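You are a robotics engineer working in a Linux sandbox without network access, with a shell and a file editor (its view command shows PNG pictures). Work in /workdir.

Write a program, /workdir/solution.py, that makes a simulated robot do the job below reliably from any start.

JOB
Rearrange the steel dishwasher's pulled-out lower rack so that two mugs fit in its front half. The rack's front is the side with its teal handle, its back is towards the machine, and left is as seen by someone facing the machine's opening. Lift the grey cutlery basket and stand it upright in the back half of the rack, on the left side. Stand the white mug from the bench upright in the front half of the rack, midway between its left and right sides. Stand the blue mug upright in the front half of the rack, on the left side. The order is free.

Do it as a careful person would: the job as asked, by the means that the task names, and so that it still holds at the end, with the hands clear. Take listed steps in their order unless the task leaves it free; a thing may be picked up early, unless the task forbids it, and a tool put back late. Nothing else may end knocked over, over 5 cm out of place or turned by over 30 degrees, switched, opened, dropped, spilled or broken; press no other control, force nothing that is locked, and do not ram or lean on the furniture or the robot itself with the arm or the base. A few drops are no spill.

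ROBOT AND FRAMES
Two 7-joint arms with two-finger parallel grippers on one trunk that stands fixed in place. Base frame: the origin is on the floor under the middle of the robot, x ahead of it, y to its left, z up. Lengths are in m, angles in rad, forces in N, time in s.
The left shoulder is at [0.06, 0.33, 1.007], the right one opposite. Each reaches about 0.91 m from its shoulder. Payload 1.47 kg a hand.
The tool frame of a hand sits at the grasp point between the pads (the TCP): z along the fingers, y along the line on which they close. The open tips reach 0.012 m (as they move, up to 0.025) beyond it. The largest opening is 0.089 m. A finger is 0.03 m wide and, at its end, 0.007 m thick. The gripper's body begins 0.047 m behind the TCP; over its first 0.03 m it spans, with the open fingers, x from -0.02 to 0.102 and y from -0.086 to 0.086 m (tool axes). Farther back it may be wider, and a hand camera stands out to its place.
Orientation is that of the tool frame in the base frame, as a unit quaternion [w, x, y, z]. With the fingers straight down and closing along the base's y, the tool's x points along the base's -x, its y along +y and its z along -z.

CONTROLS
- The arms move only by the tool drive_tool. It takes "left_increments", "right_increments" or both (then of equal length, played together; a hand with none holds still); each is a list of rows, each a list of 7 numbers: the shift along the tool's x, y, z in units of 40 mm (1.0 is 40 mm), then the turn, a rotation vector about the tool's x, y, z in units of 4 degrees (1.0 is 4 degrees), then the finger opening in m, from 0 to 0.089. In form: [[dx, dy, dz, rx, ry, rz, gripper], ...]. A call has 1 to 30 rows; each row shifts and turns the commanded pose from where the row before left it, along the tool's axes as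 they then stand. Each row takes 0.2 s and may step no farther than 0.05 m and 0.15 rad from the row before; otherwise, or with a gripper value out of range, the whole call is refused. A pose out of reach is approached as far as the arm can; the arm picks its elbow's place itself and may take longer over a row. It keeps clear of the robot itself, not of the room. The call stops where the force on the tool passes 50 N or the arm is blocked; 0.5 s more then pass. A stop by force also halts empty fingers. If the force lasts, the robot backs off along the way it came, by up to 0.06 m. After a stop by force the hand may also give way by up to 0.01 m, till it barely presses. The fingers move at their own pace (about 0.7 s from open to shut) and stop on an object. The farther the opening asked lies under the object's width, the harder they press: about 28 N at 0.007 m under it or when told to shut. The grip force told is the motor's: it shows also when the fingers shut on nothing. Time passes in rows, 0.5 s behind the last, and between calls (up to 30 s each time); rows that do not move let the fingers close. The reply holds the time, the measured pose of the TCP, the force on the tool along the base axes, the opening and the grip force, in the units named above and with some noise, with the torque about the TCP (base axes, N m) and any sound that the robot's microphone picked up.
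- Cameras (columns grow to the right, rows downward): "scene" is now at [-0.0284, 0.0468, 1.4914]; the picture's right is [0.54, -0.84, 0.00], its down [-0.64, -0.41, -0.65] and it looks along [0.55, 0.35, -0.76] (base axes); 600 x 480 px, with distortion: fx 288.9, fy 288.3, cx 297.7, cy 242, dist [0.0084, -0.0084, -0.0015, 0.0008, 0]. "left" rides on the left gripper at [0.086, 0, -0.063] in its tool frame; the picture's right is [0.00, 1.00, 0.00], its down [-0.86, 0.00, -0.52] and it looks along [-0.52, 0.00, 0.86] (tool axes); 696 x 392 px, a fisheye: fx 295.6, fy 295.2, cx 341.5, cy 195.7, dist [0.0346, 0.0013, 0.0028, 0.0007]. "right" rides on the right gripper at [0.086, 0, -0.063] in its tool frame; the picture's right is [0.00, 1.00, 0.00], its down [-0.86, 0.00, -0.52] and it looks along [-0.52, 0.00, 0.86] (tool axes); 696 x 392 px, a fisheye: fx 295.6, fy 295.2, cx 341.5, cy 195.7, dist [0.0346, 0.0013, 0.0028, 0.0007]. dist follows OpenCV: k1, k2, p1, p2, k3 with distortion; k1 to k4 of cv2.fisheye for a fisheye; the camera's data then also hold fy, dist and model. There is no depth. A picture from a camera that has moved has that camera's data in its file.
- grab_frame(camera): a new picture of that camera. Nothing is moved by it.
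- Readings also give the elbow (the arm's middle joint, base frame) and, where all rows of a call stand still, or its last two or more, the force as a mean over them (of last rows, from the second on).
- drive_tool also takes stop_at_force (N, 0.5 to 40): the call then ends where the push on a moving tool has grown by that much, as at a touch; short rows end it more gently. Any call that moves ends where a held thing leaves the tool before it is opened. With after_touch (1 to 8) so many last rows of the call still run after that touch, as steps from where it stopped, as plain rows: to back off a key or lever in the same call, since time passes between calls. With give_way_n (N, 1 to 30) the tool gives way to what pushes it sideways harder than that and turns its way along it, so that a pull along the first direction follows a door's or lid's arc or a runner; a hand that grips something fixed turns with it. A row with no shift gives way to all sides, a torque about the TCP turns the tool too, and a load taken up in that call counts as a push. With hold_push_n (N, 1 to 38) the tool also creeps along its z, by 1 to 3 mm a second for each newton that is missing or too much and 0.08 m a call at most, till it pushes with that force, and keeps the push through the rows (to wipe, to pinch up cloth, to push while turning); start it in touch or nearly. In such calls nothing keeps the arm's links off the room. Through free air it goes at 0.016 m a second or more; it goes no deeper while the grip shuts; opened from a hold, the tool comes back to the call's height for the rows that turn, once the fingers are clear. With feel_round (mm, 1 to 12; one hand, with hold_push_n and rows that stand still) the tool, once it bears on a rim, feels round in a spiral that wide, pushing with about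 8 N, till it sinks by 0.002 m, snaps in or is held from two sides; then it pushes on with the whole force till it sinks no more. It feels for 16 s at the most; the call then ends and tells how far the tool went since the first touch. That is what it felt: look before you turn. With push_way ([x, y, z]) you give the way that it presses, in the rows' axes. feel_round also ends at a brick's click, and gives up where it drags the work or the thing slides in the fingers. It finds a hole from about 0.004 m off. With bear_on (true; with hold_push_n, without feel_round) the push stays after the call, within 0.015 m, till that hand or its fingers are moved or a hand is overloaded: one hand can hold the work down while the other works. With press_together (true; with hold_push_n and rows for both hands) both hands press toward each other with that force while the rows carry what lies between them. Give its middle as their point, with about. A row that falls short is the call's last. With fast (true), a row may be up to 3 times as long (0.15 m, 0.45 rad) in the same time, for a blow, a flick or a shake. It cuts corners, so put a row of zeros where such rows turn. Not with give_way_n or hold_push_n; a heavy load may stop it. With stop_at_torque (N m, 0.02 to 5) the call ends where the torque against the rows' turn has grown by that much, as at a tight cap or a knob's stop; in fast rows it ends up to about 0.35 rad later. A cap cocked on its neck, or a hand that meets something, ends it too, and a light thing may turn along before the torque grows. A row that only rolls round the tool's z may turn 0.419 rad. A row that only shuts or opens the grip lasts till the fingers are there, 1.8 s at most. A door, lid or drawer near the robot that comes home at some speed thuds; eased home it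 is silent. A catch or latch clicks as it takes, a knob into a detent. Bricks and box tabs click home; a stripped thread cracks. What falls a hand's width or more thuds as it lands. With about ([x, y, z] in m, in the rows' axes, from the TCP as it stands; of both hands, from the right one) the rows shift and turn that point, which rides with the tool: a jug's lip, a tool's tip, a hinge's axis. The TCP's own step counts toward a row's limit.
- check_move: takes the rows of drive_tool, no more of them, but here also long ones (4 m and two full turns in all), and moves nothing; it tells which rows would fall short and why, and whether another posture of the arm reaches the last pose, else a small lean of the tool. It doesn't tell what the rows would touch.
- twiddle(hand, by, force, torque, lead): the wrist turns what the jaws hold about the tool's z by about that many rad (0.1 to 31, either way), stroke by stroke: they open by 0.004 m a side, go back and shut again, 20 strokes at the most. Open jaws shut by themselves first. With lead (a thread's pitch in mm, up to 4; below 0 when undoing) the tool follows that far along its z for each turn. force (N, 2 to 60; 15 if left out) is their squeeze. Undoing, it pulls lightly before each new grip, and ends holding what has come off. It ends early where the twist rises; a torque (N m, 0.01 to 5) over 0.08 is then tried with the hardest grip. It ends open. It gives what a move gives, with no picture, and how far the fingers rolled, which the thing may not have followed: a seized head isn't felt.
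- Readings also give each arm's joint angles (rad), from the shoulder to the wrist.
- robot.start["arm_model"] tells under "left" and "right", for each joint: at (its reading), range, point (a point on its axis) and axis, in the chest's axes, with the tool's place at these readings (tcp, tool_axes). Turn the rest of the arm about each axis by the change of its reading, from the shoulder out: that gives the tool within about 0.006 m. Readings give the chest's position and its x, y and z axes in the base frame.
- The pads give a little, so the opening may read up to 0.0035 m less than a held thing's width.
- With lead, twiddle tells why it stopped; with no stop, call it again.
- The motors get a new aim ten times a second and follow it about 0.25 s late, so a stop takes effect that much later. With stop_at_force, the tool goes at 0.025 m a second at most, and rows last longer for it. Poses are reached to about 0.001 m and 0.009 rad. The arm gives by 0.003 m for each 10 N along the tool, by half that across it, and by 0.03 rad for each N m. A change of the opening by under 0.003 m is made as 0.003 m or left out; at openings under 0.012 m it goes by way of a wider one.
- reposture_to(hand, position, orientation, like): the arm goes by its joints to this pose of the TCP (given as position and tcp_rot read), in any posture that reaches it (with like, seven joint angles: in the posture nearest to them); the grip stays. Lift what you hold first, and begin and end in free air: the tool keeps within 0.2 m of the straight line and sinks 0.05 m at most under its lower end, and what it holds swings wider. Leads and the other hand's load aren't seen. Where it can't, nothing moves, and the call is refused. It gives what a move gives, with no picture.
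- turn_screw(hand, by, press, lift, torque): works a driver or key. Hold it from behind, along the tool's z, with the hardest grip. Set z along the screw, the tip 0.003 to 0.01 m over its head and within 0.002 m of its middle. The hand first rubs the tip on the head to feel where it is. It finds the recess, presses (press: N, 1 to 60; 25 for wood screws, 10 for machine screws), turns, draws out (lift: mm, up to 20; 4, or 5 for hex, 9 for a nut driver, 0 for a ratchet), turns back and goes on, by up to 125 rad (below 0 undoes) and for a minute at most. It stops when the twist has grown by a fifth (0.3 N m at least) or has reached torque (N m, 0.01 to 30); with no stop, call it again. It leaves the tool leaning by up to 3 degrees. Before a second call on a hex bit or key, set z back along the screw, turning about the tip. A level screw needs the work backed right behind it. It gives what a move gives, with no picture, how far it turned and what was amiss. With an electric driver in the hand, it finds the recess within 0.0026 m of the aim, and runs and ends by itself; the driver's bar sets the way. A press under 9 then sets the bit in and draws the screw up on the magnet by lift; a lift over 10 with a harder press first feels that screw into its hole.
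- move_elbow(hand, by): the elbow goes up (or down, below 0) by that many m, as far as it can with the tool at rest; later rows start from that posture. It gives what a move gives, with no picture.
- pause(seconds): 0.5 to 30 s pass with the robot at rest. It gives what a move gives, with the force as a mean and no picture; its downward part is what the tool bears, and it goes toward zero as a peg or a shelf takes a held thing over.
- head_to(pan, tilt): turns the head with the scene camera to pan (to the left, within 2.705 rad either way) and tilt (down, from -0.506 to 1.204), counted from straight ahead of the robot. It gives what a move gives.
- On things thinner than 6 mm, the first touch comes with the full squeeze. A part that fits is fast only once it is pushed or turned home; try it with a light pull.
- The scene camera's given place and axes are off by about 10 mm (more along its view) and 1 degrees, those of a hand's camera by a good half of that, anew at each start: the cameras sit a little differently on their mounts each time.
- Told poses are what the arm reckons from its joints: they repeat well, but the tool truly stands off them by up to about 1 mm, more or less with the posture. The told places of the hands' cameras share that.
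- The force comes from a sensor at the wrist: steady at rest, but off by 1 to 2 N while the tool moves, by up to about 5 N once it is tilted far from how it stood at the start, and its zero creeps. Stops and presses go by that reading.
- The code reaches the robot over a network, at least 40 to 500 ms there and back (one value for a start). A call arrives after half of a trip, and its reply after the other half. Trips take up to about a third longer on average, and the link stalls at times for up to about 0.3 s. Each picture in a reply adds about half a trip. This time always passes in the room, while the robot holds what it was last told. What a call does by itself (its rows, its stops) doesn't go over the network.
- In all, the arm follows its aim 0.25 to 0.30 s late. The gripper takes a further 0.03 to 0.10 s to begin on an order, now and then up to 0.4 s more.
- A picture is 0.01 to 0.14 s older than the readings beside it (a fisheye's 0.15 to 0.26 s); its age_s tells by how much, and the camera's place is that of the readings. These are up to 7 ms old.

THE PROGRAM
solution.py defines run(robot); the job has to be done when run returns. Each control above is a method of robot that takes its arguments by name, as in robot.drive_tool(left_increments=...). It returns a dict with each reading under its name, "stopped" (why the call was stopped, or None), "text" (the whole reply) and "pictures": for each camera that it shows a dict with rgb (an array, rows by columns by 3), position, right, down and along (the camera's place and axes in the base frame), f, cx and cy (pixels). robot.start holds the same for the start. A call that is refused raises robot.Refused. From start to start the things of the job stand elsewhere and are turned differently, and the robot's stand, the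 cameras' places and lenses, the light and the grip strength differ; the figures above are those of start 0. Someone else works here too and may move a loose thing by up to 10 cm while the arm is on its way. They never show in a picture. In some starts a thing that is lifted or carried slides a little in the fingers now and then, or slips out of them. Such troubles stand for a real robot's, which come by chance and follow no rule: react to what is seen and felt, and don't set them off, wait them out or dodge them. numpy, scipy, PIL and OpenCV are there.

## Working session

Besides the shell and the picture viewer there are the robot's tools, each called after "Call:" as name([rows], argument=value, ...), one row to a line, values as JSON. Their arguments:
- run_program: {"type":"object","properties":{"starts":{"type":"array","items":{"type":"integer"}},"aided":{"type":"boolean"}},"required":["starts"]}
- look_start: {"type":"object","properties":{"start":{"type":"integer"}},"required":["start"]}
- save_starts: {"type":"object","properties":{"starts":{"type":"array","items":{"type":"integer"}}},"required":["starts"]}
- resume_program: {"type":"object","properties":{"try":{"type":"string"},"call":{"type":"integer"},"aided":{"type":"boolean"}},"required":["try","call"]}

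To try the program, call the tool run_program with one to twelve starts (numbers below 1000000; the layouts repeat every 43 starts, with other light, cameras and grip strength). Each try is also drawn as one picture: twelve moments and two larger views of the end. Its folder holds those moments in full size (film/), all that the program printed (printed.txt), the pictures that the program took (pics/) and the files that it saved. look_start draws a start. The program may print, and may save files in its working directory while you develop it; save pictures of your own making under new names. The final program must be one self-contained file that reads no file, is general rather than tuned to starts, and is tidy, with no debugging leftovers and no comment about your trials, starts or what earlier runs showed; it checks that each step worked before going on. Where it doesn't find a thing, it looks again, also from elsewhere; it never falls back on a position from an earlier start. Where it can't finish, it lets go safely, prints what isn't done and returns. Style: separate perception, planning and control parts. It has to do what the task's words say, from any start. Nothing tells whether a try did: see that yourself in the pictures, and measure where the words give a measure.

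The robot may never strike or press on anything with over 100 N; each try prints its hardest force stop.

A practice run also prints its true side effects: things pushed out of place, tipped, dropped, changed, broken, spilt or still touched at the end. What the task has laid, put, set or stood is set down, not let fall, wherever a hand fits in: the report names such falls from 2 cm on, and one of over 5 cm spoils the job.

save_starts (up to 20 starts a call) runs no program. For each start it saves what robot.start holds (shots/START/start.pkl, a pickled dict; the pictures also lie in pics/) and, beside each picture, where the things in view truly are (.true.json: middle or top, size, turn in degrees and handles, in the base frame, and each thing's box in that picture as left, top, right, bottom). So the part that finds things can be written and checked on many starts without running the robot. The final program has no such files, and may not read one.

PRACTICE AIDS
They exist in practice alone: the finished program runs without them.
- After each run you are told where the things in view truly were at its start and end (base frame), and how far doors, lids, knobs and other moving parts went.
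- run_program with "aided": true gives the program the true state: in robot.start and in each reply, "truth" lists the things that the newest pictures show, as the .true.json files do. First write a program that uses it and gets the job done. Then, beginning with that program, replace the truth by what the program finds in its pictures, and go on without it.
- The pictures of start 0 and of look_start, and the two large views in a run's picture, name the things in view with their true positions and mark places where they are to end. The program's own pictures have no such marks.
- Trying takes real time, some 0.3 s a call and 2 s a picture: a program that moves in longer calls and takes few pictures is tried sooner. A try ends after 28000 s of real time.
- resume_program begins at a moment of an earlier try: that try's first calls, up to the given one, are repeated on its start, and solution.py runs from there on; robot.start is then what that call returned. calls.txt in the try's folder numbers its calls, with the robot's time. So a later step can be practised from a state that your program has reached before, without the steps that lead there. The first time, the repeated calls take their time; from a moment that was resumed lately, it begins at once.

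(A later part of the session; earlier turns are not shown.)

View /workdir/v/retry39.png

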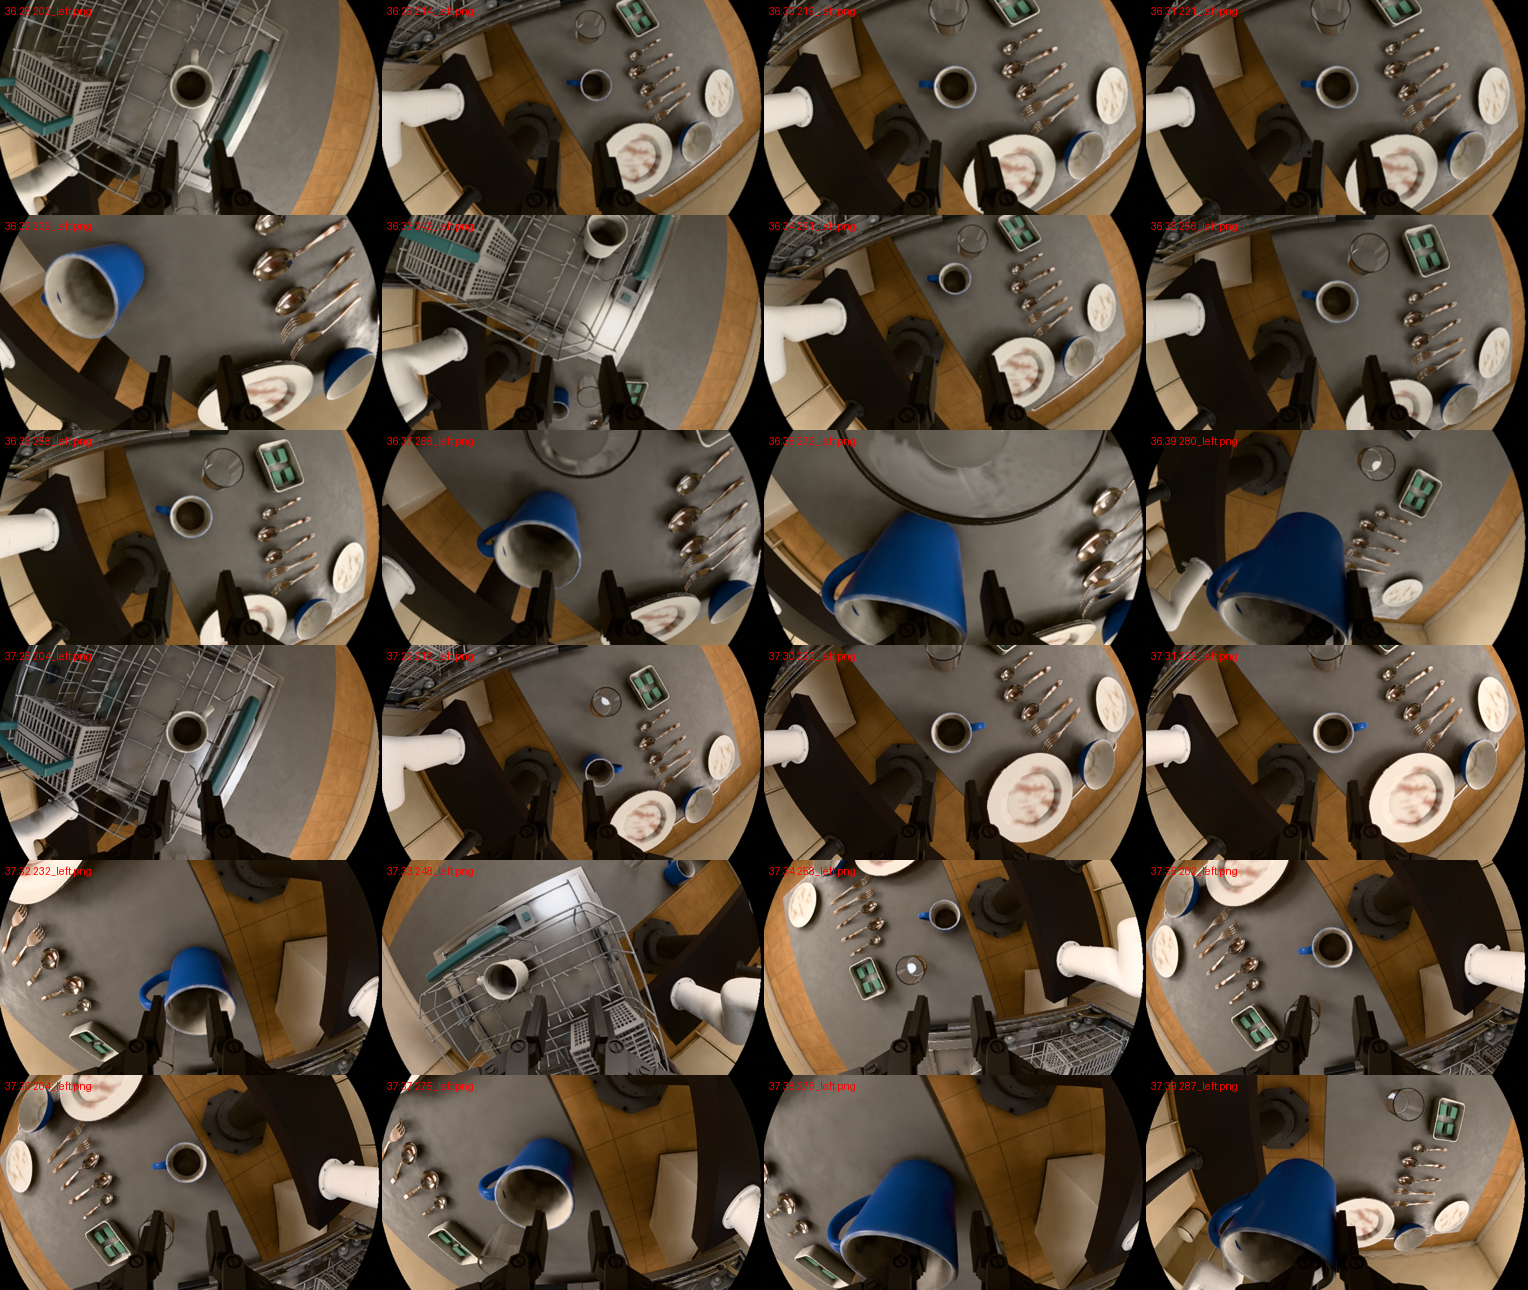

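View /workdir/v/extra39.png

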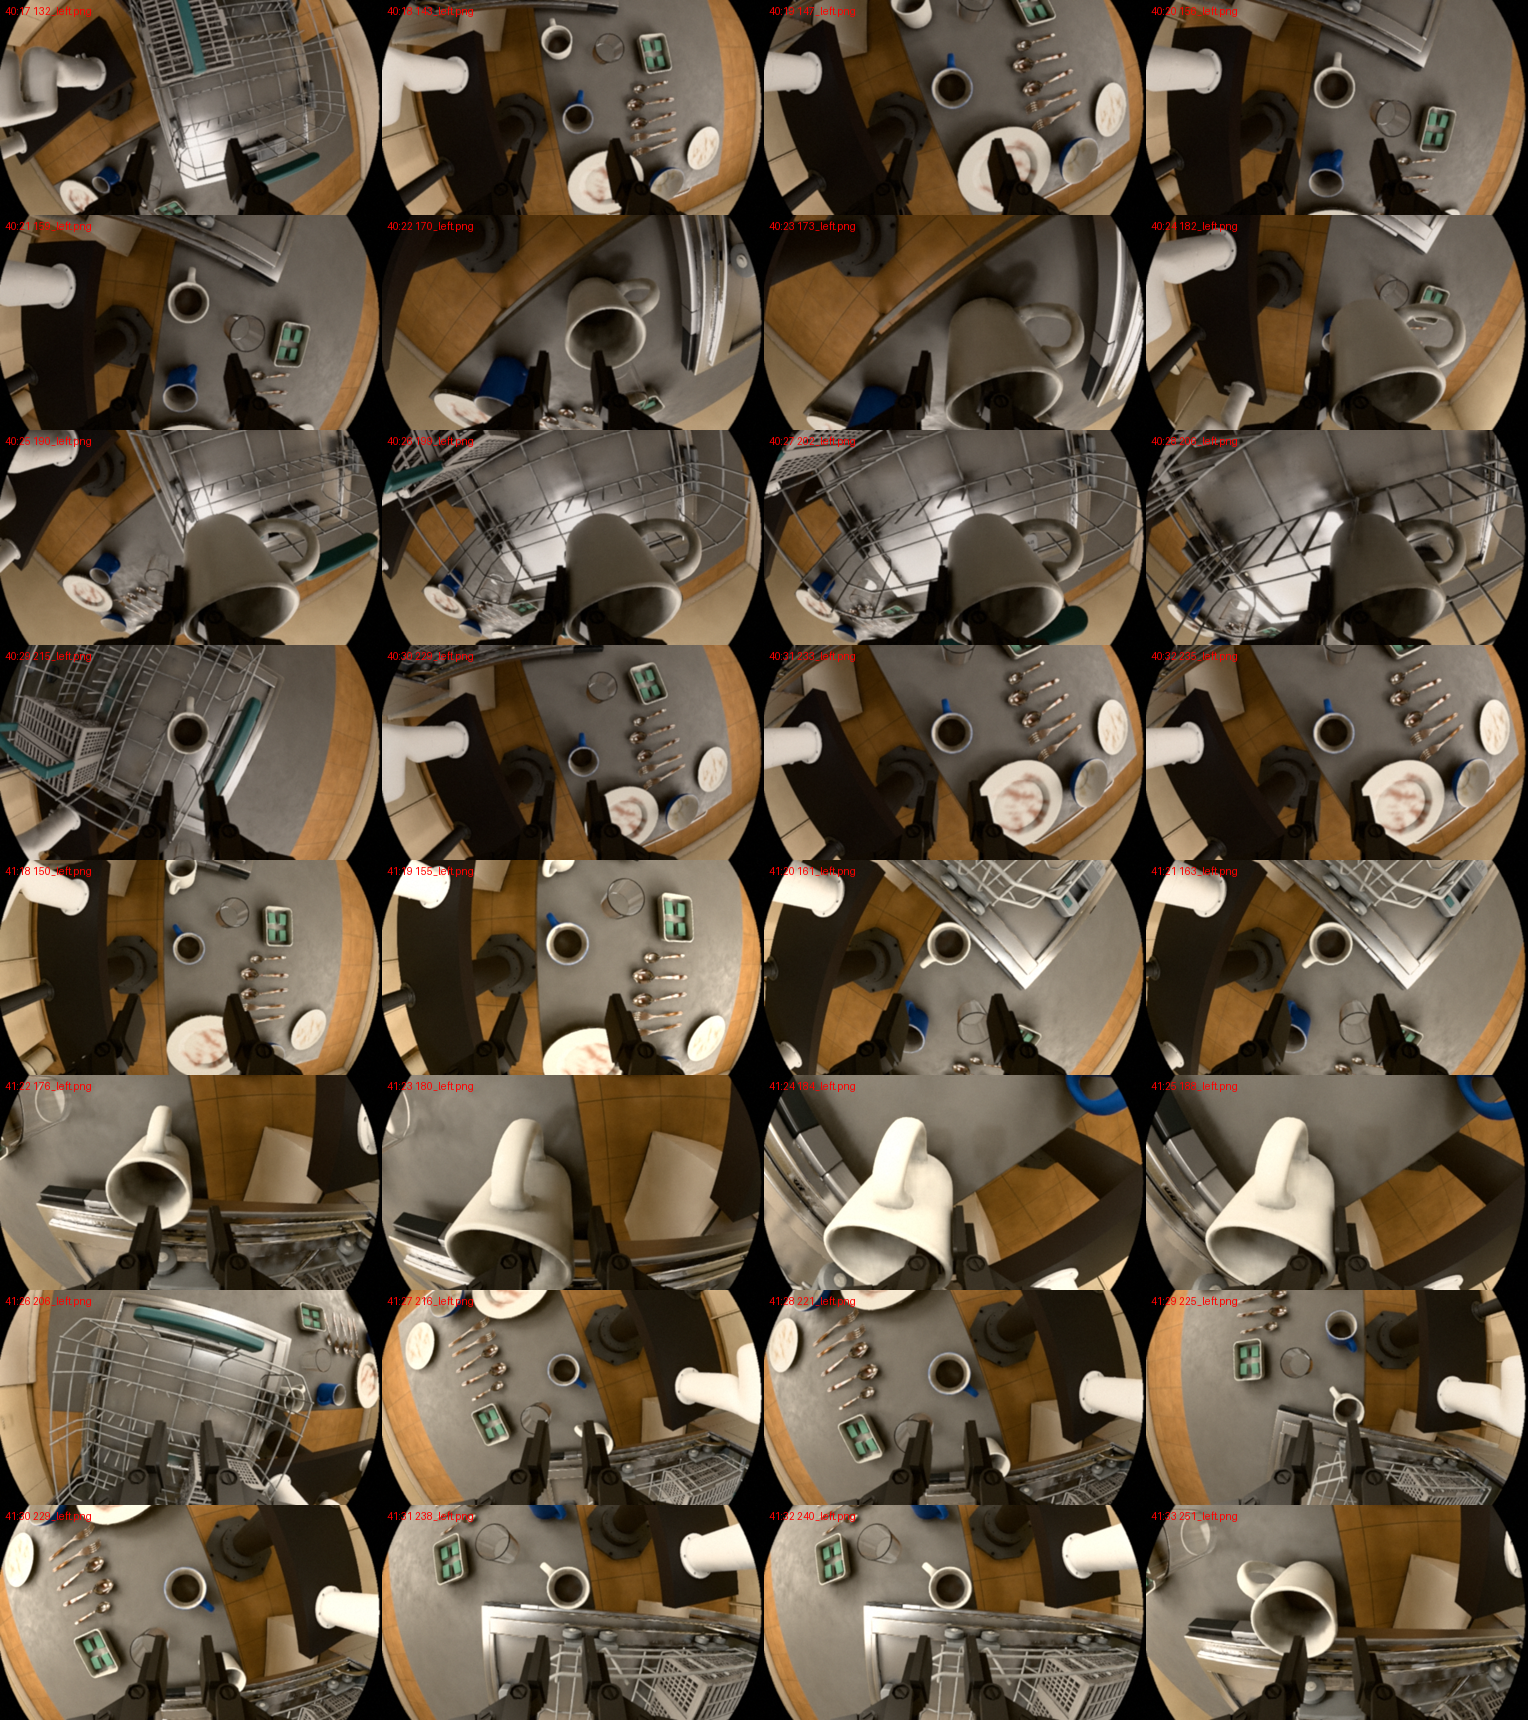

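```bash
cd /workdir && cmp solution.py runs/039_start42/solution.py && cmp solution.py runs/038_start95/solution.py && echo "solution.py is the tested file"; for d in runs/038_*; do echo "$d: $(tr '\n' ';' < $d/printed.txt)"; done
```

```text
solution.py is the tested file
runs/038_start100: white: it is no longer where it was seen;
runs/038_start101: white: it is no longer where it was seen;
runs/038_start102: white: it is no longer where it was seen;
runs/038_start103: 
runs/038_start95: 
runs/038_start96: 
runs/038_start97: 
runs/038_start98: 
```

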